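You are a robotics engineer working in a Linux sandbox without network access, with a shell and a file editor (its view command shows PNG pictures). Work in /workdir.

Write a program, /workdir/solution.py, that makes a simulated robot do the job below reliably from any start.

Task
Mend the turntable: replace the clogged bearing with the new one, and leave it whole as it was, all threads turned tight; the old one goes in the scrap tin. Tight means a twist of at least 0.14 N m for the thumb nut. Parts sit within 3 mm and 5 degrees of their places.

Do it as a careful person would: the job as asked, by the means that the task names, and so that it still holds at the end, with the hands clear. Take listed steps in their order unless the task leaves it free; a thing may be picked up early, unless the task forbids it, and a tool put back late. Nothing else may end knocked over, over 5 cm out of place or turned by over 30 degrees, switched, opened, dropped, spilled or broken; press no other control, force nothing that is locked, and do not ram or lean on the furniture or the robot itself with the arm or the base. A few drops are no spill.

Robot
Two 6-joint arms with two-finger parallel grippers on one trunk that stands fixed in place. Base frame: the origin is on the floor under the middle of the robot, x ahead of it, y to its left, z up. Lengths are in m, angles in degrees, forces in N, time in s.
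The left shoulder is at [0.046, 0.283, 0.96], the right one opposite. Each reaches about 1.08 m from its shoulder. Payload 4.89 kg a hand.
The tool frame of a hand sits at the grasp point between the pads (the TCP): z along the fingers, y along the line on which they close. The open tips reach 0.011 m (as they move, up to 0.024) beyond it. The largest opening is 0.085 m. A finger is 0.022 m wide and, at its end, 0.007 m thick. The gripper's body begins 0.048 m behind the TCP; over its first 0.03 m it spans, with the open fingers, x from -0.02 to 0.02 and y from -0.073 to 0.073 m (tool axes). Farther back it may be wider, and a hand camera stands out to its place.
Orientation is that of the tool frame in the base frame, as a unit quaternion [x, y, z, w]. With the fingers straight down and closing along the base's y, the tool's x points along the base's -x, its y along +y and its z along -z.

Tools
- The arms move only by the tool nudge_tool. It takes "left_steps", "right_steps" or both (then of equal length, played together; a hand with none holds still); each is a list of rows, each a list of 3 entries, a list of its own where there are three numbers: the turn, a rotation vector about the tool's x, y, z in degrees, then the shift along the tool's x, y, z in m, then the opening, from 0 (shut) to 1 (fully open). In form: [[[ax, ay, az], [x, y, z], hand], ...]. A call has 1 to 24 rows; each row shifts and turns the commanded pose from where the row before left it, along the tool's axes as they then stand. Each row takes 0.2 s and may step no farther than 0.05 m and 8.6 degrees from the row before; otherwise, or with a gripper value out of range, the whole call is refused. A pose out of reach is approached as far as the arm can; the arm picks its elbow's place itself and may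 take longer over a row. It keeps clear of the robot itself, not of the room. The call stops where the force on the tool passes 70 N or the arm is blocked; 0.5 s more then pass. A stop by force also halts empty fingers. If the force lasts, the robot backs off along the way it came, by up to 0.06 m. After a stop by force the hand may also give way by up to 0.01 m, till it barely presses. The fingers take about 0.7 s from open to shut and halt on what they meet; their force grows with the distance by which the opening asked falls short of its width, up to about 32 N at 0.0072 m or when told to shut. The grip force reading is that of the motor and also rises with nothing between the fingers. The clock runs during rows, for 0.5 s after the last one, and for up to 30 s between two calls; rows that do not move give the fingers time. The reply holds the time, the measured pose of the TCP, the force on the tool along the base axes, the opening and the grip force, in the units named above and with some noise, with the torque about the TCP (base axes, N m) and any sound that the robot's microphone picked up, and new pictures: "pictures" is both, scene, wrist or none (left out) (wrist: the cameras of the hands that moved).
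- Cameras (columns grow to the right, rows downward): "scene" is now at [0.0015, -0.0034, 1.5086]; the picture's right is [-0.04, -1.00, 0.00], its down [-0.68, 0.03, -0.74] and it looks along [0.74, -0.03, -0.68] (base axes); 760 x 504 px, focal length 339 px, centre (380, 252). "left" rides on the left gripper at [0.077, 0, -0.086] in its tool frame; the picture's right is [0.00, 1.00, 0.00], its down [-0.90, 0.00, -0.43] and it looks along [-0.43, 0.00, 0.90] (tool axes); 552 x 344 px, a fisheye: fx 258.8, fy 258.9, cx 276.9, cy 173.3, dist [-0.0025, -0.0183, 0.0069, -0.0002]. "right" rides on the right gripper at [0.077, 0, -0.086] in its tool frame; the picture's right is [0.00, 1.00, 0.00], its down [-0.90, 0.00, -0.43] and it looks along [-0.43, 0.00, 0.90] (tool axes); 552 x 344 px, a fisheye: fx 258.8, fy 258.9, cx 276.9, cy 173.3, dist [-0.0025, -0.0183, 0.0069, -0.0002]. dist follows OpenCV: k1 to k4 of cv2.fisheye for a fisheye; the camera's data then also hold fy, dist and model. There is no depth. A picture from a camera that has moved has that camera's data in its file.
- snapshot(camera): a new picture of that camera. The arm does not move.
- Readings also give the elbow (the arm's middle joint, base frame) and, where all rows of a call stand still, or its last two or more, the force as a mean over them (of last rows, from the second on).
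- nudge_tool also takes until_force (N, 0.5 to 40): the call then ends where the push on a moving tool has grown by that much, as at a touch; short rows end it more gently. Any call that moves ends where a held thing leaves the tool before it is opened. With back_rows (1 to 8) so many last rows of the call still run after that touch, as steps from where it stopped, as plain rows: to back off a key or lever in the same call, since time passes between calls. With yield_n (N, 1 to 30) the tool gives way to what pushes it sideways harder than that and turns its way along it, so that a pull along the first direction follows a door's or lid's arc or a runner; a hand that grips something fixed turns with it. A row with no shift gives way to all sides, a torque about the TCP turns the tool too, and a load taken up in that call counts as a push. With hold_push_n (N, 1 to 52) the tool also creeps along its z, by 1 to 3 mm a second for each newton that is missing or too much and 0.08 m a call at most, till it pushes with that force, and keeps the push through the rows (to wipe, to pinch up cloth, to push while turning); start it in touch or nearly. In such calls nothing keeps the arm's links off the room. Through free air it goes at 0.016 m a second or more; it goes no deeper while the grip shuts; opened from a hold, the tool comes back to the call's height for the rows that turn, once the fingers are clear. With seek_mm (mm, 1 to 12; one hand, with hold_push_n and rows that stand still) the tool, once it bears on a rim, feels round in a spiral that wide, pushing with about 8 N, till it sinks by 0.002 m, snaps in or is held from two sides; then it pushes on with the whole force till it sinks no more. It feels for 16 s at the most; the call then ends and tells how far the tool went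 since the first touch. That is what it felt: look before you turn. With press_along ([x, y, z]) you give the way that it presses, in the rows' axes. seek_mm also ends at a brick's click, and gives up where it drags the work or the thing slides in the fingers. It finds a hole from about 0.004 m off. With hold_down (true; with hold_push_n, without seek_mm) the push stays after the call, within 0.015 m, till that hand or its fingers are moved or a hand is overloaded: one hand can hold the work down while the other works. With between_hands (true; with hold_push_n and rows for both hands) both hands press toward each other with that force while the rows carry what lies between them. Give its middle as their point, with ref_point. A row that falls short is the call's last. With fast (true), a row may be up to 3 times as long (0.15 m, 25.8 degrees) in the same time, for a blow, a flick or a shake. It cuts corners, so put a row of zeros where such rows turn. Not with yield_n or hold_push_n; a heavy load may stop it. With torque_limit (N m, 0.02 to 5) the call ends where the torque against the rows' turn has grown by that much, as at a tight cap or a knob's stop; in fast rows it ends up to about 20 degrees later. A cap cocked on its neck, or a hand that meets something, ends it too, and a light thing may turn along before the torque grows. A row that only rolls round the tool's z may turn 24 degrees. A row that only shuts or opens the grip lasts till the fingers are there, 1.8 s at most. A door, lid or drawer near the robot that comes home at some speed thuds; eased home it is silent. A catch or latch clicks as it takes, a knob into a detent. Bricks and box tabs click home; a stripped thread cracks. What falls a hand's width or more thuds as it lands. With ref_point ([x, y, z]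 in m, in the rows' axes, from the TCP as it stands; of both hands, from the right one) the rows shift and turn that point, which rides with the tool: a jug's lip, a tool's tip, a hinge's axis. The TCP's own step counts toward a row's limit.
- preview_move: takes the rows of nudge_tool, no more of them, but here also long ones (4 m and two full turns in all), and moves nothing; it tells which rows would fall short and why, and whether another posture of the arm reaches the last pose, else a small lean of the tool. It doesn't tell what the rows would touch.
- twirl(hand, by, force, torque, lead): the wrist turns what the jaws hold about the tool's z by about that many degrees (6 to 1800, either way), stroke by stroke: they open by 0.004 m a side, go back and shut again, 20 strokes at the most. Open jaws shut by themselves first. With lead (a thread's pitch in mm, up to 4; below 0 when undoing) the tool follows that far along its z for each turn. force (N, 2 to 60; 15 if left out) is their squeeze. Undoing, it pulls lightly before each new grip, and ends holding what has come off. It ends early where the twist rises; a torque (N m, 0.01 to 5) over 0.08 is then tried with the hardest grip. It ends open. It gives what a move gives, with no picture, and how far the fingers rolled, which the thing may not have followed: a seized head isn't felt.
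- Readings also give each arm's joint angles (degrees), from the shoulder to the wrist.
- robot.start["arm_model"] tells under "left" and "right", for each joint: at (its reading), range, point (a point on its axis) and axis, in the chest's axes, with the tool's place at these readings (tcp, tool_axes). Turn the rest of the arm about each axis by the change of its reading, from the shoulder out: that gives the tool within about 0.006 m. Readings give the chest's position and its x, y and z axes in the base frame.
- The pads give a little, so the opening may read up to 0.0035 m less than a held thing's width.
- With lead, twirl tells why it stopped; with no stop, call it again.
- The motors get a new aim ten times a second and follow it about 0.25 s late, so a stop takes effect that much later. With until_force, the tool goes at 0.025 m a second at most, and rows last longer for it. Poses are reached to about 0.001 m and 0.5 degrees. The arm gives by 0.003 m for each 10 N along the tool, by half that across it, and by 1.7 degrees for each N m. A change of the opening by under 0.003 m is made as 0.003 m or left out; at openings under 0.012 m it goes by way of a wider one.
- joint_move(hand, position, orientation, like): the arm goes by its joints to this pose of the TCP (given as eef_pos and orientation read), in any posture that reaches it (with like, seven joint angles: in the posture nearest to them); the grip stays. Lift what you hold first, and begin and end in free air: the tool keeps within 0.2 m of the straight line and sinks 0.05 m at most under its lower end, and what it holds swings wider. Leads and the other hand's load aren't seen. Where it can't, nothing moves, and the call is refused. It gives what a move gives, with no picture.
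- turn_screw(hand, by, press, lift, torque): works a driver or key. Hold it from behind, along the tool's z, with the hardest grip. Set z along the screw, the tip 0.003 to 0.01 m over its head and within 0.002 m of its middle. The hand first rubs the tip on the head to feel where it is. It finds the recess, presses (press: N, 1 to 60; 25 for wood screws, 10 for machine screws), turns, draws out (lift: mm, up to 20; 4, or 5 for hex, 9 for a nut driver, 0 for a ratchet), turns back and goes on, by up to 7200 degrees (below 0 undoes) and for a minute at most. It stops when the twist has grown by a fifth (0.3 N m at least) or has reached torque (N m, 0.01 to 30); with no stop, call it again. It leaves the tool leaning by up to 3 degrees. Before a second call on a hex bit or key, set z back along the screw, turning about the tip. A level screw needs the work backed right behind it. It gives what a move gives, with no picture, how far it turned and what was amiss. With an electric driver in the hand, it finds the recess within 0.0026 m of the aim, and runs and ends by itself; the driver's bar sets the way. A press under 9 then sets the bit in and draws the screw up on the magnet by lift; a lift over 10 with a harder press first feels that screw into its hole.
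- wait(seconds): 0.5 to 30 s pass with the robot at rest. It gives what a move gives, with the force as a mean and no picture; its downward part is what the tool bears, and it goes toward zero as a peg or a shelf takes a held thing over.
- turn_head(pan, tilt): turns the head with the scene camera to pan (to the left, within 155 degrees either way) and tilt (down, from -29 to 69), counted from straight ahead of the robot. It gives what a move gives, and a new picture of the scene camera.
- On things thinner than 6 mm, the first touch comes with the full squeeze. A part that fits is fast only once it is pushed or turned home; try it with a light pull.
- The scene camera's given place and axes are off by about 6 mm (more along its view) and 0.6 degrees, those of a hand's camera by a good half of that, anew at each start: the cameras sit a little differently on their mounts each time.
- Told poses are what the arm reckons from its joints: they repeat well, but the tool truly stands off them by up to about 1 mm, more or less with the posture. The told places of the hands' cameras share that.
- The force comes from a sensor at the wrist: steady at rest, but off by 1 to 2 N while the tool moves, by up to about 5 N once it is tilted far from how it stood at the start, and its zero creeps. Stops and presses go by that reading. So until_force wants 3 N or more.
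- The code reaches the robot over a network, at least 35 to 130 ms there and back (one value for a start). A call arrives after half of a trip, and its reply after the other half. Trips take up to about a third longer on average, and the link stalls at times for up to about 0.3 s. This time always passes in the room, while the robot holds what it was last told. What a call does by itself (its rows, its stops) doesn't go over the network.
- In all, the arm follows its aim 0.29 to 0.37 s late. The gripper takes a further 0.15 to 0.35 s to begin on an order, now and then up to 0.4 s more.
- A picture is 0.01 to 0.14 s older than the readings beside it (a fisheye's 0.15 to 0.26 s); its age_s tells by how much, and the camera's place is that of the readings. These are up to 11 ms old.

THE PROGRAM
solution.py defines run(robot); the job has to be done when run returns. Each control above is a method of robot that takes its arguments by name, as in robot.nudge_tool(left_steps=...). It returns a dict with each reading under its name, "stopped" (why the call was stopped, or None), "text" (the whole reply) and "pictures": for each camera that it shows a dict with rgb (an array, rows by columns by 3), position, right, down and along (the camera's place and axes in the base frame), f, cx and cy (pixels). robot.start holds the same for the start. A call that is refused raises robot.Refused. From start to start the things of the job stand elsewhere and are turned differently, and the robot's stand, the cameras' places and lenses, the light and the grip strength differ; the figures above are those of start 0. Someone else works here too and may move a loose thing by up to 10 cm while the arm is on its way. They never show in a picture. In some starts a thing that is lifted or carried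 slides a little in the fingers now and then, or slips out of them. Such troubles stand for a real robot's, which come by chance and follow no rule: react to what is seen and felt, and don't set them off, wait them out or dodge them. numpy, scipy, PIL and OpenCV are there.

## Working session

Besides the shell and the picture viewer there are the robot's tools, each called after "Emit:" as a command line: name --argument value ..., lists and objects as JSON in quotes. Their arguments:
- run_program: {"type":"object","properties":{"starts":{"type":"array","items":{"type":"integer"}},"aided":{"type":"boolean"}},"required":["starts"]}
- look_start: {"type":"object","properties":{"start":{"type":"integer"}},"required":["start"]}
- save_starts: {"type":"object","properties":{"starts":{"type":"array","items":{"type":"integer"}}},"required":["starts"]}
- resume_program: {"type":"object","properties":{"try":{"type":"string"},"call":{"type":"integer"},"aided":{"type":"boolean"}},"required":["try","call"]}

Start 0 reads:
clock: 0.0
left_eef_pos: [0.6102, 0.2314, 1.1048]
left_orientation: [0.0, 1.0, 0.0, -0.001]
left_ft_force: [0.0, 0.0, 0.0]
left_torque: [0.0, 0.0, 0.0]
left_gripper_width: 0.0853
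left_finger_force: 0.2
left_joint angles: [5.6, 10.3, 0.0, 84.3, 94.5, 90.0, 5.6]
left_elbow: [0.135, 0.4062, 1.3778]
right_eef_pos: [0.5273, -0.1896, 1.0985]
right_orientation: [0.0, 1.0, 0.001, 0.0]
right_ft_force: [0.0, 0.0, 0.0]
right_torque: [0.0, 0.0, 0.0]
right_gripper_width: 0.0853
right_finger_force: 0.0
right_joint angles: [11.3, 1.9, 0.0, 94.6, 96.5, 89.9, 11.3]
right_elbow: [0.072, -0.4099, 1.3849]
chest position: [0.0, 0.0002, 0.96]
chest axes: [[1.0, 0.0, 0.0], [0.0, 1.0, 0.0], [0.0, 0.0, 1.0]]
head pan, tilt: [-2.2, 42.5]
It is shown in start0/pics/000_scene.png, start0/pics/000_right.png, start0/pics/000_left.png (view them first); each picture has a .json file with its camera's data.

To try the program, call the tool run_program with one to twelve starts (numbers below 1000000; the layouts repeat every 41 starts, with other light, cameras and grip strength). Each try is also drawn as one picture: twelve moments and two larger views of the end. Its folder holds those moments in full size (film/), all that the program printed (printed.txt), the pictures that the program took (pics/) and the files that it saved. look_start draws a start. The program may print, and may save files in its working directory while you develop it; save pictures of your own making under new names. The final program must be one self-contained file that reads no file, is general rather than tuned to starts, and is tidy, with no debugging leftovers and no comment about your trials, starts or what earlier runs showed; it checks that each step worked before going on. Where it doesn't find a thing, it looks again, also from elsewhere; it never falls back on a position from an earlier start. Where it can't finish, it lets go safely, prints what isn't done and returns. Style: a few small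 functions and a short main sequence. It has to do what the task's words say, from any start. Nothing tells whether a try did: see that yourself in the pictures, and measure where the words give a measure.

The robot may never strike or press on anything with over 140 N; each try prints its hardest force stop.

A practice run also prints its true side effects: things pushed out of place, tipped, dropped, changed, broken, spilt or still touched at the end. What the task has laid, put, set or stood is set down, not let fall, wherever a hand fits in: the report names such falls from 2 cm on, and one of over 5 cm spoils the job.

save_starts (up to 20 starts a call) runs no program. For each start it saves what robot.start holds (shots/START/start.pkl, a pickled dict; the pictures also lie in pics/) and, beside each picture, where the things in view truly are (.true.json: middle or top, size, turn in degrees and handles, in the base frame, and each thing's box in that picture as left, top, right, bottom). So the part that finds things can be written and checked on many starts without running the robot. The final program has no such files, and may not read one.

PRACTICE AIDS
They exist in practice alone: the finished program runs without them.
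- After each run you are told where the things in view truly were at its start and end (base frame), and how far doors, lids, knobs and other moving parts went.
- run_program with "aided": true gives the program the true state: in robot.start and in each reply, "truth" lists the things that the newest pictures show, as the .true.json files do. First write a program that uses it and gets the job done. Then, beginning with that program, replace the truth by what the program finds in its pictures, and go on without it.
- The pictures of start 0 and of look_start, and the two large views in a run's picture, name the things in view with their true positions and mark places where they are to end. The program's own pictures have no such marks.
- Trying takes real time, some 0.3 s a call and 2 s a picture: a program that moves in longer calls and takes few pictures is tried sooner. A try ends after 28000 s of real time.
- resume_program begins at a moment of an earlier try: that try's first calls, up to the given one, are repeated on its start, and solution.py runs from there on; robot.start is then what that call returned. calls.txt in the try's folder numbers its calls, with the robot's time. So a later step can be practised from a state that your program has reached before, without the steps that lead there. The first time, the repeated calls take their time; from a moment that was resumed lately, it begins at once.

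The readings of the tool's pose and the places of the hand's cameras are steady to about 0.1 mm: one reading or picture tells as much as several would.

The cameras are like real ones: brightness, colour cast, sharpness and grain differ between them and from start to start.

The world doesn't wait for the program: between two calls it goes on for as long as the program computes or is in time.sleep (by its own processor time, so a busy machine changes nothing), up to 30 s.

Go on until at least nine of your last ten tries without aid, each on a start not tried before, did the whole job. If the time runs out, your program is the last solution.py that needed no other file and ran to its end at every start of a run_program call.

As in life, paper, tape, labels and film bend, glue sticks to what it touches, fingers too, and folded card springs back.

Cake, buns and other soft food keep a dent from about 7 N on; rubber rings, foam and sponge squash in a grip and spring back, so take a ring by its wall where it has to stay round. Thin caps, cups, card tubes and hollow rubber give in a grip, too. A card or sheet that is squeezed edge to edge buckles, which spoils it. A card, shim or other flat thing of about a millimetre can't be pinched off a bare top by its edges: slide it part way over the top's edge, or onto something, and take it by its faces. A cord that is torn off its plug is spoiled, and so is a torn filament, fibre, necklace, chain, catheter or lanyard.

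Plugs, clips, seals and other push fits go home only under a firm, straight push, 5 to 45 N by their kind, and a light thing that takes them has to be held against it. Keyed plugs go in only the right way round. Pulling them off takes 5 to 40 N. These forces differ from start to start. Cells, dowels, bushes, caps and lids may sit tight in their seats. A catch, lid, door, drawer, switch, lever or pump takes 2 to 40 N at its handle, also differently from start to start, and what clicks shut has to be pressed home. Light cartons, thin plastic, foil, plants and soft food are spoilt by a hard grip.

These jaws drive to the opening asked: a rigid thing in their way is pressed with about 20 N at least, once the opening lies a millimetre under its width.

```bash
cd /workdir; ls -laR . | head -50; cat start0/pics/*.json; nproc; free -g; python3 -c "import cv2, scipy, numpy; print(cv2.__version__, scipy.__version__, numpy.__version__)"; pip list 2>/dev/null
```

```text
.:
total 16
drwxr-xr-x  4 agent agent 4096 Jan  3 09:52 .
drwxr-xr-x 22 root  root  4096 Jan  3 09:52 ..
drwxr-xr-x  2 agent agent 4096 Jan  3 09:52 pics
drwxr-xr-x  3 agent agent 4096 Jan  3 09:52 start0

./pics:
total 8
drwxr-xr-x 2 agent agent 4096 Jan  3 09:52 .
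drwxr-xr-x 4 agent agent 4096 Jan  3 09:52 ..

./start0:
total 12
drwxr-xr-x 3 agent agent 4096 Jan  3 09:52 .
drwxr-xr-x 4 agent agent 4096 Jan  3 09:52 ..
drwxr-xr-x 2 agent agent 4096 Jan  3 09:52 pics

./start0/pics:
total 1096
drwxr-xr-x 2 agent agent   4096 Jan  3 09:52 .
drwxr-xr-x 3 agent agent   4096 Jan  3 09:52 ..
-rw-r--r-- 1 agent agent    274 Jan  1  1970 000_left.json
-rw-r--r-- 1 agent agent 249523 Jan  1  1970 000_left.png
-rw-r--r-- 1 agent agent    275 Jan  1  1970 000_right.json
-rw-r--r-- 1 agent agent 290054 Jan  1  1970 000_right.png
-rw-r--r-- 1 agent agent    200 Jan  1  1970 000_scene.json
-rw-r--r-- 1 agent agent 560417 Jan  1  1970 000_scene.png
{"position": [0.5345, 0.2317, 1.1907], "right": [0.0009, 1.0, -0.0024], "down": [0.9031, 0.0002, 0.4294], "along": [0.4294, -0.0026, -0.9031], "f": 258.8, "cx": 276.9, "cy": 173.3, "fy": 258.9, "dist": [-0.0025, -0.0183, 0.0069, -0.0002], "model": "fisheye", "age_s": 0.224}{"position": [0.4499, -0.1902, 1.1849], "right": [0.0004, 1.0, -0.0012], "down": [0.9027, 0.0002, 0.4304], "along": [0.4304, -0.0013, -0.9027], "f": 258.8, "cx": 276.9, "cy": 173.3, "fy": 258.9, "dist": [-0.0025, -0.0183, 0.0069, -0.0002], "model": "fisheye", "age_s": 0.197}{"position": [0.0015, -0.0034, 1.5086], "right": [-0.0391, -0.9992, 0.0], "down": [-0.6752, 0.0264, -0.7371], "along": [0.7366, -0.0288, -0.6757], "f": 338.9, "cx": 380.0, "cy": 252.0, "age_s": 0.044}2
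               total        used        free      shared  buff/cache   available
Mem:               3           0           3           0           0           3
Swap:              0           0           0
4.12.0 1.16.1 2.3.5
```

View /workdir/start0/pics/000_scene.png

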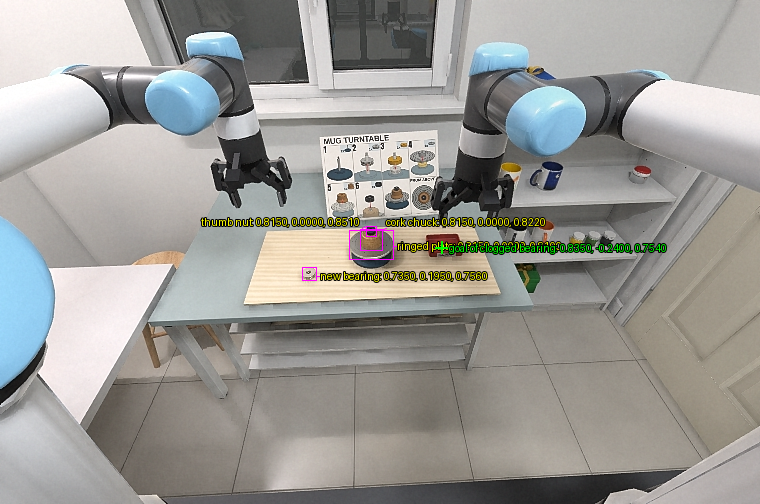

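View /workdir/start0/pics/000_right.png

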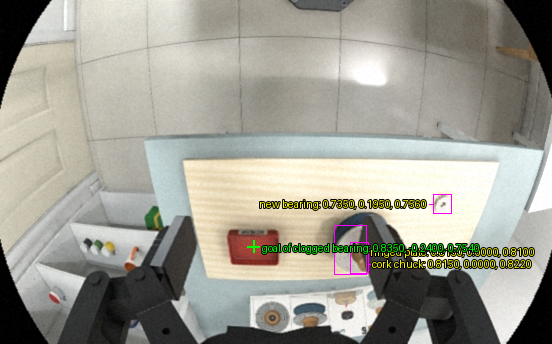

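View /workdir/start0/pics/000_left.png

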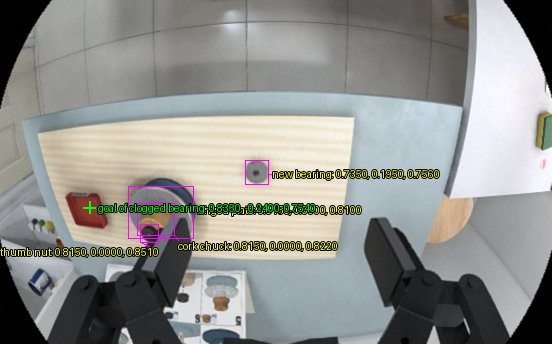

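Emit:
save_starts --starts '[0,1,2,3,4,5,6,7,8,9,10,11,12,13,14,15,16,17,18,19]'

```text
shots/0: start.pkl, pics/000_scene.true.json, pics/000_right.true.json, pics/000_left.true.json
shots/1: start.pkl, pics/000_scene.true.json, pics/000_right.true.json, pics/000_left.true.json
shots/2: start.pkl, pics/000_scene.true.json, pics/000_right.true.json, pics/000_left.true.json
shots/3: start.pkl, pics/000_scene.true.json, pics/000_right.true.json, pics/000_left.true.json
shots/4: start.pkl, pics/000_scene.true.json, pics/000_right.true.json, pics/000_left.true.json
shots/5: start.pkl, pics/000_scene.true.json, pics/000_right.true.json, pics/000_left.true.json
shots/6: start.pkl, pics/000_scene.true.json, pics/000_right.true.json, pics/000_left.true.json
shots/7: start.pkl, pics/000_scene.true.json, pics/000_right.true.json, pics/000_left.true.json
shots/8: start.pkl, pics/000_scene.true.json, pics/000_right.true.json, pics/000_left.true.json
shots/9: start.pkl, pics/000_scene.true.json, pics/000_right.true.json, pics/000_left.true.json
shots/10: start.pkl, pics/000_scene.true.json, pics/000_right.true.json, pics/000_left.true.json
shots/11: start.pkl, pics/000_scene.true.json, pics/000_right.true.json, pics/000_left.true.json
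shots/12: start.pkl, pics/000_scene.true.json, pics/000_right.true.json, pics/000_left.true.json
shots/13: start.pkl, pics/000_scene.true.json, pics/000_right.true.json, pics/000_left.true.json
shots/14: start.pkl, pics/000_scene.true.json, pics/000_right.true.json, pics/000_left.true.json
shots/15: start.pkl, pics/000_scene.true.json, pics/000_right.true.json, pics/000_left.true.json
shots/16: start.pkl, pics/000_scene.true.json, pics/000_right.true.json, pics/000_left.true.json
shots/17: start.pkl, pics/000_scene.true.json, pics/000_right.true.json, pics/000_left.true.json
shots/18: start.pkl, pics/000_scene.true.json, pics/000_right.true.json, pics/000_left.true.json
shots/19: start.pkl, pics/000_scene.true.json, pics/000_right.true.json, pics/000_left.true.json
```

Emit:
look_start --start 1

```text
clock: 0.0
left_eef_pos: [0.6753, 0.3518, 1.0744]
left_orientation: [0.0, 1.0, 0.0, 0.0]
left_ft_force: [0.0, 0.0, 0.0]
left_torque: [0.0, 0.0, 0.0]
left_gripper_width: 0.0851
left_finger_force: 0.0
left_joint angles: [-6.2, 15.8, 0.0, 81.8, 97.6, 90.0, -6.2]
left_elbow: [0.176, 0.4261, 1.3691]
right_eef_pos: [0.6113, -0.2096, 1.0203]
right_orientation: [0.0, 1.0, -0.001, 0.0]
right_ft_force: [0.0, 0.0, 0.0]
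right_torque: [0.0, 0.0, 0.0]
right_gripper_width: 0.0851
right_finger_force: 0.1
right_joint angles: [7.8, 13.5, 0.0, 93.0, 106.4, 90.1, 7.8]
right_elbow: [0.1569, -0.3999, 1.3732]
chest position: [-0.0001, -0.0001, 0.96]
chest axes: [[1.0, 0.0, 0.0], [0.0, 1.0, 0.0], [0.0, 0.0, 1.0]]
head pan, tilt: [5.4, 40.3]
pictures: runs/002_start1/pics/000_scene.png, runs/002_start1/pics/000_right.png, runs/002_start1/pics/000_left.png
```

```bash
cd /workdir; ls -R shots/0; for f in shots/0/pics/*.true.json; do echo $f; cat $f; echo; done; python3 -c "
import pickle
d=pickle.load(open('shots/0/start.pkl','rb'))
for k,v in d.items():
    if k=='pictures':
        for c,p in v.items(): print(c,{a:(b if a!='rgb' else b.shape) for a,b in p.items()})
    else: print(k,v)
"
```

```text
shots/0:
pics
start.pkl

shots/0/pics:
000_left.json
000_left.png
000_left.true.json
000_right.json
000_right.png
000_right.true.json
000_scene.json
000_scene.png
000_scene.true.json
shots/0/pics/000_left.true.json
{"time_s": 0.0, "things": [{"name": "new bearing", "centre": [0.735, 0.195, 0.756], "size": [0.042, 0.042, 0.012], "yaw": -139.0, "tilt": 0, "foot_top_z": [0.75, 0.762], "box": [245, 160, 268, 184]}, {"name": "ringed plate", "centre": [0.815, 0.0, 0.81], "size": [0.14, 0.14, 0.03], "yaw": -90.0, "tilt": 0, "foot_top_z": [0.795, 0.825], "box": [128, 186, 193, 238]}, {"name": "cork chuck", "centre": [0.815, 0.0, 0.822], "size": [0.07, 0.07, 0.039], "yaw": -90.0, "tilt": 0, "foot_top_z": [0.803, 0.842], "box": [137, 203, 174, 235]}, {"name": "thumb nut", "centre": [0.815, 0.0, 0.851], "size": [0.032, 0.032, 0.014], "yaw": -90.0, "tilt": 0, "foot_top_z": [0.844, 0.858], "box": [140, 224, 158, 242]}, {"name": "scrap tin", "top": [0.835, -0.24, 0.754], "size": [0.104, 0.084], "yaw": -90.0}]}
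shots/0/pics/000_right.true.json
{"time_s": 0.0, "things": [{"name": "new bearing", "centre": [0.735, 0.195, 0.756], "size": [0.042, 0.042, 0.012], "yaw": -139.0, "tilt": 0, "foot_top_z": [0.75, 0.762], "box": [433, 194, 451, 213]}, {"name": "ringed plate", "centre": [0.815, 0.0, 0.81], "size": [0.14, 0.14, 0.03], "yaw": -90.0, "tilt": 0, "foot_top_z": [0.795, 0.825], "box": [334, 225, 366, 274]}, {"name": "cork chuck", "centre": [0.815, 0.0, 0.822], "size": [0.07, 0.07, 0.039], "yaw": -90.0, "tilt": 0, "foot_top_z": [0.803, 0.842], "box": [350, 242, 368, 273]}, {"name": "thumb nut", "centre": [0.815, 0.0, 0.851], "size": [0.032, 0.032, 0.014], "yaw": -90.0, "tilt": 0, "foot_top_z": [0.844, 0.858]}, {"name": "scrap tin", "top": [0.835, -0.24, 0.754], "size": [0.104, 0.084], "yaw": -90.0}]}
shots/0/pics/000_scene.true.json
{"time_s": 0.0, "things": [{"name": "new bearing", "centre": [0.735, 0.195, 0.756], "size": [0.042, 0.042, 0.012], "yaw": -139.0, "tilt": 0, "foot_top_z": [0.75, 0.762], "box": [302, 267, 316, 280]}, {"name": "ringed plate", "centre": [0.815, 0.0, 0.81], "size": [0.14, 0.14, 0.03], "yaw": -90.0, "tilt": 0, "foot_top_z": [0.795, 0.825], "box": [349, 230, 393, 259]}, {"name": "cork chuck", "centre": [0.815, 0.0, 0.822], "size": [0.07, 0.07, 0.039], "yaw": -90.0, "tilt": 0, "foot_top_z": [0.803, 0.842], "box": [360, 229, 382, 250]}, {"name": "thumb nut", "centre": [0.815, 0.0, 0.851], "size": [0.032, 0.032, 0.014], "yaw": -90.0, "tilt": 0, "foot_top_z": [0.844, 0.858], "box": [366, 226, 376, 236]}, {"name": "scrap tin", "top": [0.835, -0.24, 0.754], "size": [0.104, 0.084], "yaw": -90.0}]}
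stopped None
text clock: 0.0
left_eef_pos: [0.6102, 0.2314, 1.1048]
left_orientation: [0.0, 1.0, 0.0, -0.001]
left_ft_force: [0.0, 0.0, 0.0]
left_torque: [0.0, 0.0, 0.0]
left_gripper_width: 0.0853
left_finger_force: 0.2
left_joint angles: [5.6, 10.3, 0.0, 84.3, 94.5, 90.0, 5.6]
left_elbow: [0.135, 0.4062, 1.3778]
right_eef_pos: [0.5273, -0.1896, 1.0985]
right_orientation: [0.0, 1.0, 0.001, 0.0]
right_ft_force: [0.0, 0.0, 0.0]
right_torque: [0.0, 0.0, 0.0]
right_gripper_width: 0.0853
right_finger_force: 0.0
right_joint angles: [11.3, 1.9, 0.0, 94.6, 96.5, 89.9, 11.3]
right_elbow: [0.072, -0.4099, 1.3849]
chest position: [0.0, 0.0002, 0.96]
chest axes: [[1.0, 0.0, 0.0], [0.0, 1.0, 0.0], [0.0, 0.0, 1.0]]
head pan, tilt: [-2.2, 42.5]
clock 0.0
left_eef_pos [0.6102, 0.2314, 1.1048]
left_orientation [0.0, 1.0, 0.0, -0.001]
left_ft_force [0.0, 0.0, 0.0]
left_torque [0.0, 0.0, 0.0]
left_gripper_width 0.0853
left_finger_force 0.2
left_joint angles [5.6, 10.3, 0.0, 84.3, 94.5, 90.0, 5.6]
left_elbow [0.135, 0.4062, 1.3778]
right_eef_pos [0.5273, -0.1896, 1.0985]
right_orientation [0.0, 1.0, 0.001, 0.0]
right_ft_force [0.0, 0.0, 0.0]
right_torque [0.0, 0.0, 0.0]
right_gripper_width 0.0853
right_finger_force 0.0
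right_joint angles [11.3, 1.9, 0.0, 94.6, 96.5, 89.9, 11.3]
right_elbow [0.072, -0.4099, 1.3849]
chest position [0.0, 0.0002, 0.96]
chest axes [[1.0, 0.0, 0.0], [0.0, 1.0, 0.0], [0.0, 0.0, 1.0]]
head pan, tilt [-2.2, 42.5]
scene {'position': array([ 1.5000e-03, -3.4000e-03,  1.5086e+00]), 'right': array([-0.0391, -0.9992,  0.    ]), 'down': array([-0.6752,  0.0264, -0.7371]), 'along': array([ 0.7366, -0.0288, -0.6757]), 'f': 338.9, 'cx': 380.0, 'cy': 252.0, 'age_s': 0.044, 'rgb': (504, 760, 3)}
right {'position': array([ 0.4499, -0.1902,  1.1849]), 'right': array([ 4.0e-04,  1.0e+00, -1.2e-03]), 'down': array([9.027e-01, 2.000e-04, 4.304e-01]), 'along': array([ 0.4304, -0.0013, -0.9027]), 'f': 258.8, 'cx': 276.9, 'cy': 173.3, 'fy': 258.9, 'dist': array([-0.0025, -0.0183,  0.0069, -0.0002]), 'model': 'fisheye', 'age_s': 0.197, 'rgb': (344, 552, 3)}
left {'position': array([0.5345, 0.2317, 1.1907]), 'right': array([ 9.0e-04,  1.0e+00, -2.4e-03]), 'down': array([9.031e-01, 2.000e-04, 4.294e-01]), 'along': array([ 0.4294, -0.0026, -0.9031]), 'f': 258.8, 'cx': 276.9, 'cy': 173.3, 'fy': 258.9, 'dist': array([-0.0025, -0.0183,  0.0069, -0.0002]), 'model': 'fisheye', 'age_s': 0.224, 'rgb': (344, 552, 3)}
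arm_model {'left': {'at': [5.61, 10.26, 0.0, 84.3, 94.48, 90.0, 5.58], 'range': [[-170.0, 170.0], [-95.0, 112.0], [0.0, 0.0], [2.0, 164.0], [-66.0, 273.0], [-170.0, 170.0], [-175.0, 175.0]], 'point': [[0.06, 0.42, 0.0], [0.0465, 0.2827, 0.0], [0.0465, 0.2827, 0.0], [0.1346, 0.4056, 0.4182], [0.5235, 0.3674, 0.3871], [0.5111, 0.241, 0.3871], [0.6105, 0.2313, 0.287]], 'axis': [[0.0, 0.0, -1.0], [0.0978, 0.9952, 0.0], [0.0, 0.0, 0.0], [0.0978, 0.9952, 0.0], [-0.0978, -0.9952, 0.0], [0.9952, -0.0978, -0.0012], [0.0012, -0.0001, 1.0]], 'slides': [False, False, False, False, False, False, False], 'tcp': [0.6103, 0.2313, 0.1449], 'tool_axes': [[-1.0, 0.0006, 0.0012], [0.0006, 1.0, 0.0001], [-0.0012, 0.0001, -1.0]]}, 'right': {'at': [11.3, 1.87, 0.0, 94.61, 96.48, 89.94, 11.3], 'range': [[-170.0, 170.0], [-95.0, 112.0], [0.0, 0.0], [2.0, 164.0], [-66.0, 273.0], [-170.0, 170.0], [-175.0, 175.0]], 'point': [[0.06, -0.42, 0.0], [0.033, -0.2847, 0.0], [0.033, -0.2847, 0.0], [0.0722, -0.4104, 0.4248], [0.4541, -0.3341, 0.3806], [0.4293, -0.2095, 0.3806], [0.5273, -0.1898, 0.2806]], 'axis': [[0.0, 0.0, 1.0], [-0.196, 0.9806, 0.0], [0.0, 0.0, 0.0], [-0.196, 0.9806, 0.0], [0.196, -0.9806, 0.0], [-0.9806, -0.196, -0.0002], [0.0, 0.0011, -1.0]], 'slides': [False, False, False, False, False, False, False], 'tcp': [0.5273, -0.1897, 0.1385], 'tool_axes': [[-1.0, -0.0001, 0.0], [-0.0001, 1.0, 0.0011], [0.0, 0.0011, -1.0]]}}
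```

View /workdir/runs/002_start1/pics/000_scene.png

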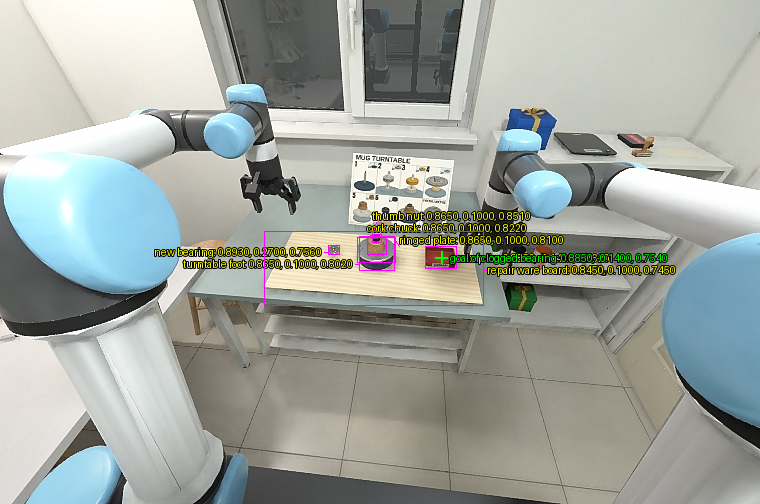

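```bash
cd /workdir; cat > tools_list.py <<'E'
import json,glob,pickle,sys
import numpy as np
for s in sorted(int(p.split('/')[1]) for p in glob.glob('shots/*')):
    th={}
    for f in glob.glob(f'shots/{s}/pics/*.true.json'):
        for t in json.load(open(f))['things']: th[t['name']]=t
    d=pickle.load(open(f'shots/{s}/start.pkl','rb'))
    print(s,'L',d['left_eef_pos'],'R',d['right_eef_pos'],d['head pan, tilt'])
    for n,t in sorted(th.items()):
        print('    ',n,t.get('centre',t.get('top')),t['size'],t['yaw'],t.get('foot_top_z'))
E
python3 tools_list.py
python3 - <<'E'
import pickle,numpy as np,cv2
ims=[]
for s in range(20):
    d=pickle.load(open(f'/workdir/shots/{s}/start.pkl','rb'))
    im=d['pictures']['scene']['rgb'][110:350,200:560]
    ims.append(im)
m=np.vstack([np.hstack(ims[i*4:i*4+4]) for i in range(5)])
cv2.imwrite('/tmp/m.png',m[:,:,::-1])
E
```

```text
0 L [0.6102, 0.2314, 1.1048] R [0.5273, -0.1896, 1.0985] [-2.2, 42.5]
     cork chuck [0.815, 0.0, 0.822] [0.07, 0.07, 0.039] -90.0 [0.803, 0.842]
     new bearing [0.735, 0.195, 0.756] [0.042, 0.042, 0.012] -139.0 [0.75, 0.762]
     ringed plate [0.815, 0.0, 0.81] [0.14, 0.14, 0.03] -90.0 [0.795, 0.825]
     scrap tin [0.835, -0.24, 0.754] [0.104, 0.084] -90.0 None
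     thumb nut [0.815, 0.0, 0.851] [0.032, 0.032, 0.014] -90.0 [0.844, 0.858]
1 L [0.6753, 0.3518, 1.0744] R [0.6113, -0.2096, 1.0203] [5.4, 40.3]
     cork chuck [0.865, 0.1, 0.822] [0.07, 0.07, 0.039] -90.0 [0.803, 0.842]
     new bearing [0.893, 0.27, 0.756] [0.042, 0.042, 0.012] 137.0 [0.75, 0.762]
     repair ware board [0.845, 0.1, 0.745] [0.74, 0.33, 0.01] -90.0 [0.74, 0.75]
     ringed plate [0.865, 0.1, 0.81] [0.14, 0.14, 0.03] -90.0 [0.795, 0.825]
     scrap tin [0.885, -0.14, 0.762] [0.11, 0.09, 0.024] -90.0 [0.75, 0.774]
     thumb nut [0.865, 0.1, 0.851] [0.032, 0.032, 0.014] -90.0 [0.844, 0.858]
     turntable foot [0.865, 0.1, 0.802] [0.132, 0.132, 0.104] -90.0 [0.75, 0.854]
2 L [0.6271, 0.3624, 1.0334] R [0.5738, -0.2238, 1.0956] [15.4, 28.5]
     cork chuck [0.865, 0.05, 0.822] [0.07, 0.07, 0.039] -90.0 [0.803, 0.842]
     new bearing [0.824, 0.232, 0.756] [0.042, 0.042, 0.012] -21.0 [0.75, 0.762]
     ringed plate [0.865, 0.05, 0.81] [0.14, 0.14, 0.03] -90.0 [0.795, 0.825]
     scrap tin [0.885, -0.19, 0.754] [0.104, 0.084] -90.0 None
     thumb nut [0.865, 0.05, 0.851] [0.032, 0.032, 0.014] -90.0 [0.844, 0.858]
3 L [0.6465, 0.3009, 1.0369] R [0.5171, -0.2162, 1.1122] [8.8, 39.2]
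     cork chuck [0.815, 0.0, 0.822] [0.07, 0.07, 0.039] -90.0 [0.803, 0.842]
     new bearing [0.77, 0.266, 0.756] [0.042, 0.042, 0.012] 122.0 [0.75, 0.762]
     repair ware board [0.795, 0.0, 0.745] [0.74, 0.33, 0.01] -90.0 [0.74, 0.75]
     ringed plate [0.815, 0.0, 0.81] [0.14, 0.14, 0.03] -90.0 [0.795, 0.825]
     scrap tin [0.835, -0.24, 0.754] [0.104, 0.084] -90.0 None
     thumb nut [0.815, 0.0, 0.851] [0.032, 0.032, 0.014] -90.0 [0.844, 0.858]
     turntable foot [0.815, 0.0, 0.802] [0.132, 0.132, 0.104] -90.0 [0.75, 0.854]
4 L [0.5285, 0.1881, 1.0325] R [0.5316, -0.1788, 1.0766] [-1.3, 41.7]
     cork chuck [0.815, 0.0, 0.822] [0.07, 0.07, 0.039] -90.0 [0.803, 0.842]
     new bearing [0.818, 0.231, 0.756] [0.042, 0.042, 0.012] 142.0 [0.75, 0.762]
     repair ware board [0.795, 0.0, 0.745] [0.74, 0.33, 0.01] -90.0 [0.74, 0.75]
     ringed plate [0.815, 0.0, 0.81] [0.14, 0.14, 0.03] -90.0 [0.795, 0.825]
     scrap tin [0.835, -0.24, 0.762] [0.11, 0.09, 0.024] -90.0 [0.75, 0.774]
     thumb nut [0.815, 0.0, 0.851] [0.032, 0.032, 0.014] -90.0 [0.844, 0.858]
     turntable foot [0.815, 0.0, 0.802] [0.132, 0.132, 0.104] -90.0 [0.75, 0.854]
5 L [0.6031, 0.2545, 1.0245] R [0.5635, -0.2583, 1.1015] [-1.6, 42.7]
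     cork chuck [0.815, -0.05, 0.822] [0.07, 0.07, 0.039] -90.0 [0.803, 0.842]
     new bearing [0.741, 0.119, 0.756] [0.042, 0.042, 0.012] -53.0 [0.75, 0.762]
     ringed plate [0.815, -0.05, 0.81] [0.14, 0.14, 0.03] -90.0 [0.795, 0.825]
     scrap tin [0.835, -0.29, 0.762] [0.11, 0.09, 0.024] -90.0 [0.75, 0.774]
     thumb nut [0.815, -0.05, 0.851] [0.032, 0.032, 0.014] -90.0 [0.844, 0.858]
6 L [0.5779, 0.2925, 1.0832] R [0.5828, -0.161, 1.0505] [-11.2, 34.5]
     cork chuck [0.865, 0.05, 0.822] [0.07, 0.07, 0.039] -90.0 [0.803, 0.842]
     new bearing [0.786, 0.283, 0.756] [0.042, 0.042, 0.012] -97.0 [0.75, 0.762]
     ringed plate [0.865, 0.05, 0.81] [0.14, 0.14, 0.03] -90.0 [0.795, 0.825]
     scrap tin [0.885, -0.19, 0.762] [0.11, 0.09, 0.024] -90.0 [0.75, 0.774]
     thumb nut [0.865, 0.05, 0.851] [0.032, 0.032, 0.014] -90.0 [0.844, 0.858]
7 L [0.6745, 0.3313, 1.0714] R [0.5394, -0.1523, 1.056] [-1.5, 43.0]
     cork chuck [0.815, 0.05, 0.822] [0.07, 0.07, 0.039] -90.0 [0.803, 0.842]
     new bearing [0.865, 0.31, 0.756] [0.042, 0.042, 0.012] -141.0 [0.75, 0.762]
     repair ware board [0.795, 0.05, 0.745] [0.74, 0.33, 0.01] -90.0 [0.74, 0.75]
     ringed plate [0.815, 0.05, 0.81] [0.14, 0.14, 0.03] -90.0 [0.795, 0.825]
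     scrap tin [0.835, -0.19, 0.762] [0.11, 0.09, 0.024] -90.0 [0.75, 0.774]
     thumb nut [0.815, 0.05, 0.851] [0.032, 0.032, 0.014] -90.0 [0.844, 0.858]
     turntable foot [0.815, 0.05, 0.802] [0.132, 0.132, 0.104] -90.0 [0.75, 0.854]
8 L [0.5829, 0.2688, 1.1092] R [0.6266, -0.1557, 1.0328] [7.1, 41.5]
     cork chuck [0.815, 0.1, 0.822] [0.07, 0.07, 0.039] -90.0 [0.803, 0.842]
     new bearing [0.851, 0.327, 0.756] [0.042, 0.042, 0.012] 50.0 [0.75, 0.762]
     repair ware board [0.795, 0.1, 0.745] [0.74, 0.33, 0.01] -90.0 [0.74, 0.75]
     ringed plate [0.815, 0.1, 0.81] [0.14, 0.14, 0.03] -90.0 [0.795, 0.825]
     scrap tin [0.835, -0.14, 0.762] [0.11, 0.09, 0.024] -90.0 [0.75, 0.774]
     thumb nut [0.815, 0.1, 0.851] [0.032, 0.032, 0.014] -90.0 [0.844, 0.858]
     turntable foot [0.815, 0.1, 0.802] [0.132, 0.132, 0.104] -90.0 [0.75, 0.854]
9 L [0.6312, 0.3338, 1.0132] R [0.6262, -0.2207, 1.0599] [-4.0, 41.7]
     cork chuck [0.815, 0.05, 0.822] [0.07, 0.07, 0.039] -90.0 [0.803, 0.842]
     new bearing [0.885, 0.192, 0.756] [0.042, 0.042, 0.012] 76.0 [0.75, 0.762]
     repair ware board [0.795, 0.05, 0.745] [0.74, 0.33, 0.01] -90.0 [0.74, 0.75]
     ringed plate [0.815, 0.05, 0.81] [0.14, 0.14, 0.03] -90.0 [0.795, 0.825]
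     scrap tin [0.835, -0.19, 0.762] [0.11, 0.09, 0.024] -90.0 [0.75, 0.774]
     thumb nut [0.815, 0.05, 0.851] [0.032, 0.032, 0.014] -90.0 [0.844, 0.858]
     turntable foot [0.815, 0.05, 0.802] [0.132, 0.132, 0.104] -90.0 [0.75, 0.854]
10 L [0.6267, 0.3477, 1.0421] R [0.6302, -0.2763, 1.0588] [-5.4, 45.6]
     cork chuck [0.815, 0.05, 0.822] [0.07, 0.07, 0.039] -90.0 [0.803, 0.842]
     new bearing [0.749, 0.209, 0.756] [0.042, 0.042, 0.012] 95.0 [0.75, 0.762]
     ringed plate [0.815, 0.05, 0.81] [0.14, 0.14, 0.03] -90.0 [0.795, 0.825]
     scrap tin [0.835, -0.19, 0.762] [0.11, 0.09, 0.024] -90.0 [0.75, 0.774]
     thumb nut [0.815, 0.05, 0.851] [0.032, 0.032, 0.014] -90.0 [0.844, 0.858]
11 L [0.5883, 0.2852, 1.0889] R [0.5951, -0.2716, 1.0571] [-4.7, 43.4]
     cork chuck [0.815, 0.0, 0.822] [0.07, 0.07, 0.039] -90.0 [0.803, 0.842]
     new bearing [0.814, 0.249, 0.756] [0.042, 0.042, 0.012] -17.0 [0.75, 0.762]
     ringed plate [0.815, 0.0, 0.81] [0.14, 0.14, 0.03] -90.0 [0.795, 0.825]
     scrap tin [0.835, -0.24, 0.762] [0.11, 0.09, 0.024] -90.0 [0.75, 0.774]
     thumb nut [0.815, 0.0, 0.851] [0.032, 0.032, 0.014] -90.0 [0.844, 0.858]
12 L [0.5873, 0.3064, 1.0425] R [0.5287, -0.1857, 1.087] [-3.8, 32.4]
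     cork chuck [0.815, 0.0, 0.822] [0.07, 0.07, 0.039] -90.0 [0.803, 0.842]
     new bearing [0.835, 0.237, 0.756] [0.042, 0.042, 0.012] -109.0 [0.75, 0.762]
     ringed plate [0.815, 0.0, 0.81] [0.14, 0.14, 0.03] -90.0 [0.795, 0.825]
     scrap tin [0.835, -0.24, 0.754] [0.104, 0.084] -90.0 None
     thumb nut [0.815, 0.0, 0.851] [0.032, 0.032, 0.014] -90.0 [0.844, 0.858]
13 L [0.5394, 0.2627, 1.0427] R [0.4969, -0.2586, 1.0926] [3.0, 42.9]
     cork chuck [0.815, 0.0, 0.822] [0.07, 0.07, 0.039] -90.0 [0.803, 0.842]
     new bearing [0.862, 0.226, 0.756] [0.042, 0.042, 0.012] -73.0 [0.75, 0.762]
     ringed plate [0.815, 0.0, 0.81] [0.14, 0.14, 0.03] -90.0 [0.795, 0.825]
     scrap tin [0.835, -0.24, 0.754] [0.104, 0.084] -90.0 None
     thumb nut [0.815, 0.0, 0.851] [0.032, 0.032, 0.014] -90.0 [0.844, 0.858]
14 L [0.6411, 0.3259, 1.0812] R [0.531, -0.1789, 1.0614] [4.9, 32.5]
     cork chuck [0.815, 0.05, 0.822] [0.07, 0.07, 0.039] -90.0 [0.803, 0.842]
     new bearing [0.902, 0.311, 0.756] [0.042, 0.042, 0.012] -125.0 [0.75, 0.762]
     ringed plate [0.815, 0.05, 0.81] [0.14, 0.14, 0.03] -90.0 [0.795, 0.825]
     scrap tin [0.835, -0.19, 0.762] [0.11, 0.09, 0.024] -90.0 [0.75, 0.774]
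     thumb nut [0.815, 0.05, 0.851] [0.032, 0.032, 0.014] -90.0 [0.844, 0.858]
15 L [0.5376, 0.2904, 1.0119] R [0.543, -0.1392, 1.063] [6.7, 42.9]
     cork chuck [0.815, 0.1, 0.822] [0.07, 0.07, 0.039] -90.0 [0.803, 0.842]
     new bearing [0.874, 0.289, 0.756] [0.042, 0.042, 0.012] 108.0 [0.75, 0.762]
     repair ware board [0.795, 0.1, 0.745] [0.74, 0.33, 0.01] -90.0 [0.74, 0.75]
     ringed plate [0.815, 0.1, 0.81] [0.14, 0.14, 0.03] -90.0 [0.795, 0.825]
     scrap tin [0.835, -0.14, 0.762] [0.11, 0.09, 0.024] -90.0 [0.75, 0.774]
     thumb nut [0.815, 0.1, 0.851] [0.032, 0.032, 0.014] -90.0 [0.844, 0.858]
     turntable foot [0.815, 0.1, 0.802] [0.132, 0.132, 0.104] -90.0 [0.75, 0.854]
16 L [0.5633, 0.2636, 1.0611] R [0.5493, -0.1123, 1.0366] [7.0, 41.8]
     cork chuck [0.815, 0.1, 0.822] [0.07, 0.07, 0.039] -90.0 [0.803, 0.842]
     new bearing [0.881, 0.366, 0.756] [0.042, 0.042, 0.012] 69.0 [0.75, 0.762]
     repair ware board [0.795, 0.1, 0.745] [0.74, 0.33, 0.01] -90.0 [0.74, 0.75]
     ringed plate [0.815, 0.1, 0.81] [0.14, 0.14, 0.03] -90.0 [0.795, 0.825]
     scrap tin [0.835, -0.14, 0.762] [0.11, 0.09, 0.024] -90.0 [0.75, 0.774]
     thumb nut [0.815, 0.1, 0.851] [0.032, 0.032, 0.014] -90.0 [0.844, 0.858]
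     turntable foot [0.815, 0.1, 0.802] [0.132, 0.132, 0.104] -90.0 [0.75, 0.854]
17 L [0.5233, 0.3128, 1.1155] R [0.6085, -0.1512, 1.0948] [10.7, 40.1]
     cork chuck [0.865, 0.1, 0.822] [0.07, 0.07, 0.039] -90.0 [0.803, 0.842]
     new bearing [0.821, 0.379, 0.756] [0.042, 0.042, 0.012] 83.0 [0.75, 0.762]
     ringed plate [0.865, 0.1, 0.81] [0.14, 0.14, 0.03] -90.0 [0.795, 0.825]
     scrap tin [0.885, -0.14, 0.762] [0.11, 0.09, 0.024] -90.0 [0.75, 0.774]
     thumb nut [0.865, 0.1, 0.851] [0.032, 0.032, 0.014] -90.0 [0.844, 0.858]
18 L [0.6006, 0.1929, 1.0847] R [0.4899, -0.2726, 1.1033] [2.8, 42.8]
     cork chuck [0.815, -0.05, 0.822] [0.07, 0.07, 0.039] -90.0 [0.803, 0.842]
     new bearing [0.753, 0.206, 0.756] [0.042, 0.042, 0.012] 63.0 [0.75, 0.762]
     ringed plate [0.815, -0.05, 0.81] [0.14, 0.14, 0.03] -90.0 [0.795, 0.825]
     scrap tin [0.835, -0.29, 0.754] [0.104, 0.084] -90.0 None
     thumb nut [0.815, -0.05, 0.851] [0.032, 0.032, 0.014] -90.0 [0.844, 0.858]
19 L [0.5199, 0.3116, 1.038] R [0.5291, -0.1852, 1.1051] [4.1, 42.5]
     cork chuck [0.815, 0.05, 0.822] [0.07, 0.07, 0.039] -90.0 [0.803, 0.842]
     new bearing [0.873, 0.188, 0.756] [0.042, 0.042, 0.012] -72.0 [0.75, 0.762]
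     ringed plate [0.815, 0.05, 0.81] [0.14, 0.14, 0.03] -90.0 [0.795, 0.825]
     scrap tin [0.835, -0.19, 0.754] [0.104, 0.084] -90.0 None
     thumb nut [0.815, 0.05, 0.851] [0.032, 0.032, 0.014] -90.0 [0.844, 0.858]
```

View /tmp/m.png

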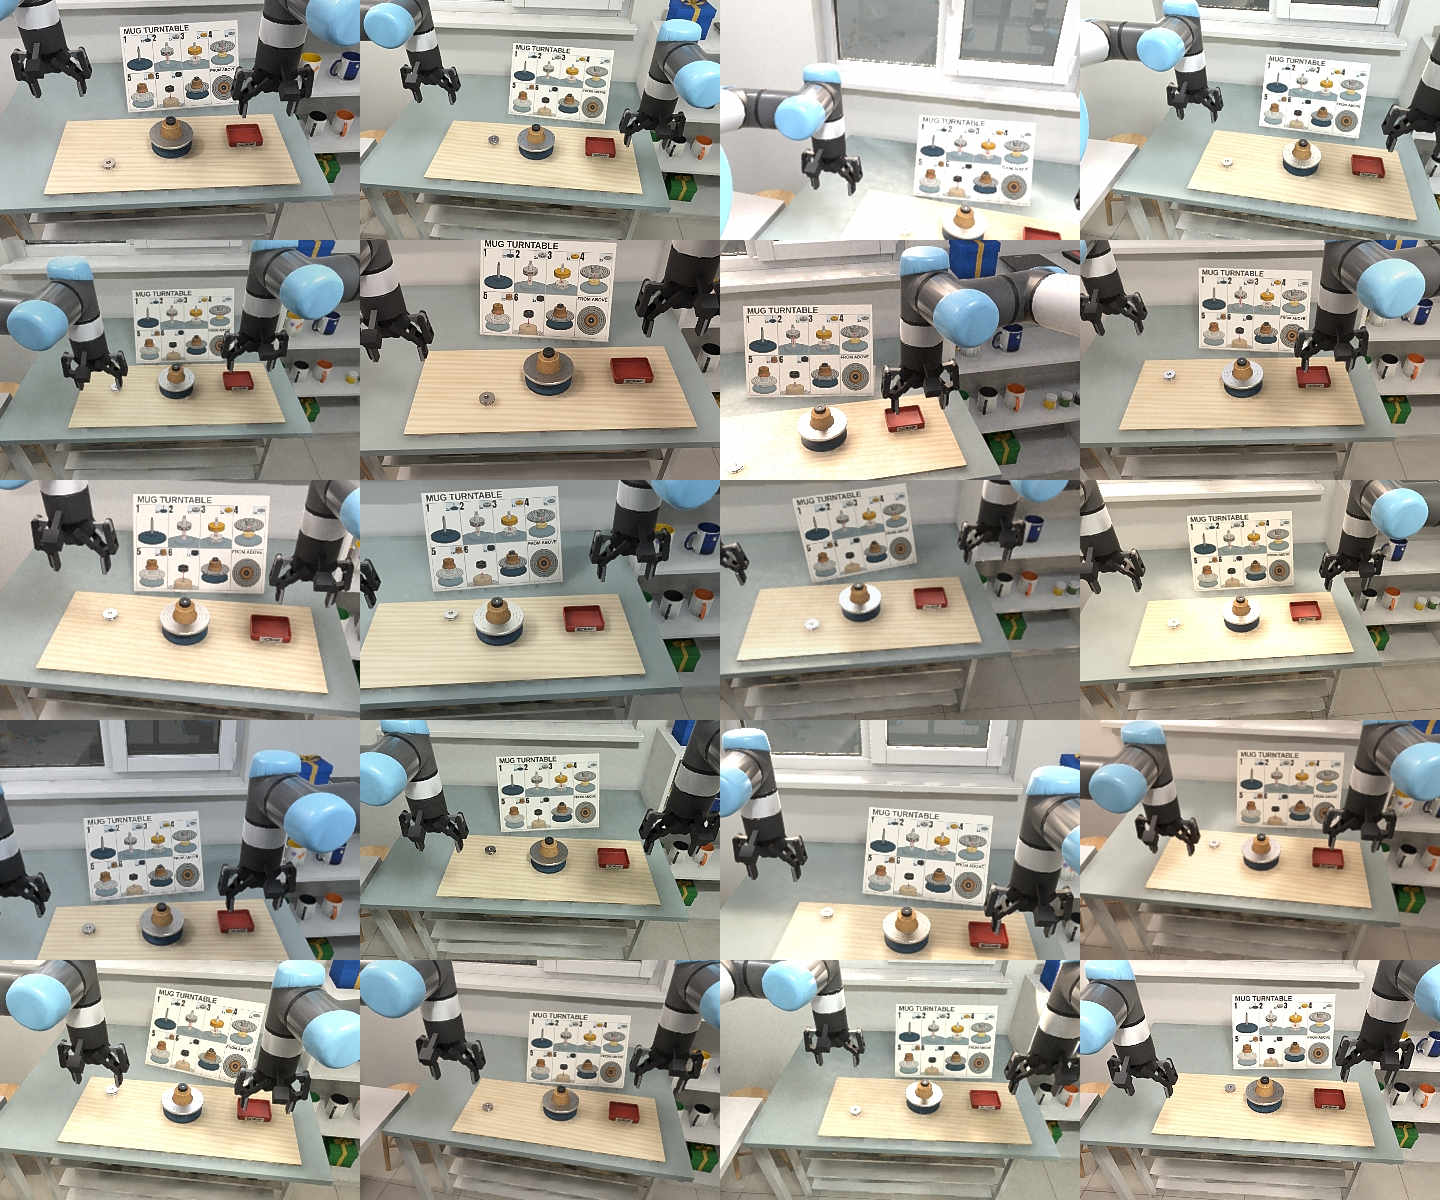

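```bash
mkdir -p /workdir/dev && cd /workdir && cat > dev/lib0.py <<'E'
import numpy as np, cv2, pickle
from scipy.spatial.transform import Rotation as Rot

DOWN = Rot.from_quat([0, 1, 0, 0])
def ori(yaw=0, pitch=0):
    # pitch>0: fingers lean away from the camera side (forward at yaw 0)
    return Rot.from_euler('z', yaw, degrees=True) * Rot.from_euler('y', -pitch, degrees=True) * DOWN

class Arm:
    def __init__(s, robot, side):
        s.robot, s.side, s.r = robot, side, robot.start
        s.grip = min(1, s.r[side + '_gripper_width'] / 0.085)
    @property
    def p(s): return np.array(s.r[s.side + '_eef_pos'], float)
    @property
    def R(s): return Rot.from_quat(s.r[s.side + '_orientation'])
    @property
    def F(s): return np.array(s.r[s.side + '_ft_force'], float)
    @property
    def T(s): return np.array(s.r[s.side + '_torque'], float)
    @property
    def w(s): return s.r[s.side + '_gripper_width']
    def show(s, tag=''):
        print(tag, 't', s.r['clock'], 'p', s.p, 'eul', np.round((s.R*DOWN.inv()).as_euler('xyz', degrees=True),2), 'F', s.F, 'T', s.T, 'w', s.w, 'g', s.r[s.side+'_finger_force'], 'stop', s.r['stopped'])
    def rows(s, rows, **kw):
        s.r = s.robot.nudge_tool(**{s.side + '_steps': rows}, **kw)
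        return s.r
    def plan(s, p, R, step=0.04, turn=8.0):
        p0, R0 = s.p, s.R
        rv = (R0.inv() * R).as_rotvec()
        n = max(1, int(np.ceil(max(np.linalg.norm(p - p0) / step, np.degrees(np.linalg.norm(rv)) / turn))))
        out = []
        for i in range(n):
            Ri = R0 * Rot.from_rotvec(rv * i / n)
            out.append([np.degrees(rv / n).tolist(), Ri.inv().apply((p - p0) / n).tolist(), s.grip])
        return out
    def move(s, p=None, R=None, grip=None, step=0.04, turn=8.0, **kw):
        if grip is not None: s.grip = grip
        p = s.p if p is None else np.array(p, float)
        R = s.R if R is None else R
        rows = s.plan(p, R, step, turn)
        for i in range(0, len(rows), 24):
            s.rows(rows[i:i + 24], **kw)
            if s.r['stopped']: break
        return s.r
    def hand(s, grip, **kw):
        s.grip = grip
        return s.rows([[[0, 0, 0], [0, 0, 0], grip]], **kw)
    def wait(s, t=0.5):
        s.r = s.robot.wait(seconds=t); return s.r
    def snap(s, cam=None):
        cam = cam or s.side
        r = s.robot.snapshot(camera=cam)
        return r['pictures'][cam]
def truth(r):
    return {t['name']: t for t in r.get('truth', [])}
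E
cat dev/lib0.py > solution.py; cat >> solution.py <<'E'
def run(robot):
    print(robot.start.get('truth'))
    L = Arm(robot, 'left'); Rr = Arm(robot, 'right')
    Rr.move([0.5,-0.4,1.1]); Rr.show()
    L.move([0.80,0.0,1.05], ori(0,0)); L.show(); print(L.r['text'])
    L.snap()
    L.move([0.88,0.0,1.03], ori(0,45)); L.show(); L.snap()
    for y in (0.08,-0.08):
      for z in (1.06,0.97):
        L.move([0.96,y,z], ori(0,45)); L.show(); L.snap()
    L.move([0.80,0.0,1.05], ori(0,0)); L.show()
    L.move([0.815,0.0,0.90], ori(0,0)); L.show(); L.snap()
    L.move([0.68,0.0,0.90], ori(0,0)); L.show()
    L.move([0.69,0.0,0.83], ori(0,35)); L.show(); L.snap()
    L.move([0.735,0.195,0.90], ori(0,0)); L.show(); L.snap()
    L.move([0.735,0.195,0.80], ori(0,0)); L.show(); print(L.robot.snapshot(camera='left').keys())
    L.move([0.6,0.3,1.05], ori(0,0)); L.show()
E
```

```text
(no output)
```

Emit:
run_program --starts '[0]' --aided true

```text
start 0: the program ran to its end; ended at 25 s after 24 calls; force stops 0; side effects: none; picture: runs/003_start0/film.png
truly, at the start (base frame, m): new bearing middle [0.735, 0.195, 0.756], turned -139.0 degrees; ringed plate middle [0.815, 0.0, 0.81], turned -90.0 degrees; cork chuck middle [0.815, 0.0, 0.822], turned -90.0 degrees; thumb nut middle [0.815, 0.0, 0.851], turned -90.0 degrees; scrap tin top [0.835, -0.24, 0.754], turned -90.0 degrees
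truly, at the end (base frame, m): new bearing middle [0.735, 0.195, 0.756], turned -139.0 degrees; ringed plate middle [0.815, 0.0, 0.81], turned -90.0 degrees; cork chuck middle [0.815, 0.0, 0.822], turned -90.0 degrees; thumb nut middle [0.815, 0.0, 0.851], turned -90.0 degrees; scrap tin top [0.835, -0.24, 0.754], turned -90.0 degrees
.11 0.  ] F [-0.2 -0.7 -0.5] T [ 0.1  -0.02  0.01] w 0.0853 g 0.0 stop None
clock: 4.2
left_eef_pos: [0.7995, -0.0001, 1.0506]
left_orientation: [0.0, 1.0, 0.001, -0.001]
left_ft_force: [-0.2, -0.7, -0.5]
left_torque: [0.1, -0.02, 0.01]
left_gripper_width: 0.0853
left_finger_force: 0.0
left_joint angles: [20.6, 59.6, 0.0, 13.0, 72.5, 90.1, 20.5]
left_elbow: [0.401, 0.2849, 1.1751]
right_eef_pos: [0.5003, -0.4, 1.0998]
right_orientation: [0.0, 1.0, 0.0, 0.0]
right_ft_force: [0.3, 0.2, -0.4]
right_torque: [-0.05, 0.04, 0.01]
right_gripper_width: 0.0853
right_finger_force: 0.1
right_joint angles: [-15.1, -9.6, 0.0, 105.0, 95.5, 90.0, -15.1]
right_elbow: [-0.0059, -0.395, 1.3791]
left joints allow a turn about the tool's z of: [190.0, -150.0]
chest position: [-0.0001, 0.0001, 0.96]
chest axes: [[1.0, -0.0001, 0.0001], [0.0001, 1.0, 0.0001], [-0.0001, -0.0001, 1.0]]
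head pan, tilt: [-2.2, 42.5]
 t 6.1 p [8.8000e-01 1.0000e-04 1.0302e+00] eul [ -0.09 -44.92  -0.09] F [-0.2  0.5  0.9] T [ 0.03  0.04 -0.1 ] w 0.0853 g 0.1 stop None
 t 7.5 p [0.96   0.0801 1.0604] eul [  0.06 -45.18  -0.15] F [-0.6  0.4  0.8] T [ 0.04 -0.01 -0.07] w 0.0853 g 0.1 stop None
 t 8.8 p [0.96   0.0804 0.9698] eul [  0.06 -45.39  -0.15] F [-0.6  0.2  0.8] T [ 0.07 -0.01 -0.06] w 0.0853 g 0.1 stop None
 t 10.8 p [ 0.9602 -0.0669  1.0524] eul [ -0.39 -44.67   0.66] F [-0.1  0.5  0. ] T [ 0.04 -0.04 -0.12] w 0.0853 g 0.0 stop None
 t 12.2 p [ 0.9603 -0.0793  0.9697] eul [  0.   -44.92   0.  ] F [-0.6  0.9  1. ] T [ 0.01  0.01 -0.12] w 0.0853 g 0.1 stop None
 t 14.4 p [7.9950e-01 5.0000e-04 1.0502e+00] eul [ 0.12 -0.23 -0.23] F [-0.3 -0.9 -1.2] T [ 0.14 -0.04  0.01] w 0.0853 g 0.0 stop None
 t 15.9 p [ 8.156e-01 -6.000e-04  8.996e-01] eul [-0.34  0.23  0.34] F [-0.4 -0.3 -0.4] T [ 0.05 -0.07  0.  ] w 0.0853 g 0.0 stop None
 t 17.5 p [0.6793 0.0009 0.8991] eul [ 0.12 -0.23 -0.23] F [-0.1 -0.1 -0.6] T [ 0.04 -0.01 -0.01] w 0.0853 g 0.0 stop None
 t 19.2 p [ 6.900e-01 -4.000e-04  8.304e-01] eul [  0.04 -35.02  -0.13] F [-0.4  0.1  0.3] T [ 0.06 -0.04 -0.04] w 0.0853 g 0.0 stop None
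 t 21.2 p [0.7347 0.1956 0.9005] eul [-0.11  0.23 -0.11] F [ 0.3 -1.2 -0.8] T [0.18 0.03 0.  ] w 0.0853 g 0.1 stop None
 t 22.6 p [0.7353 0.1953 0.8002] eul [ 0.34 -0.    0.23] F [ 0.4 -0.1 -0.6] T [0.02 0.03 0.01] w 0.0853 g 0.1 stop None
dict_keys(['stopped', 'text', 'taken', 'truth', 'pictures'])
 t 24.9 p [0.5994 0.3005 1.0497] eul [-0.   -0.23  0.23] F [ 0.4 -0.2 -1.2] T [0.07 0.04 0.  ] w 0.0853 g 0.0 stop None
```

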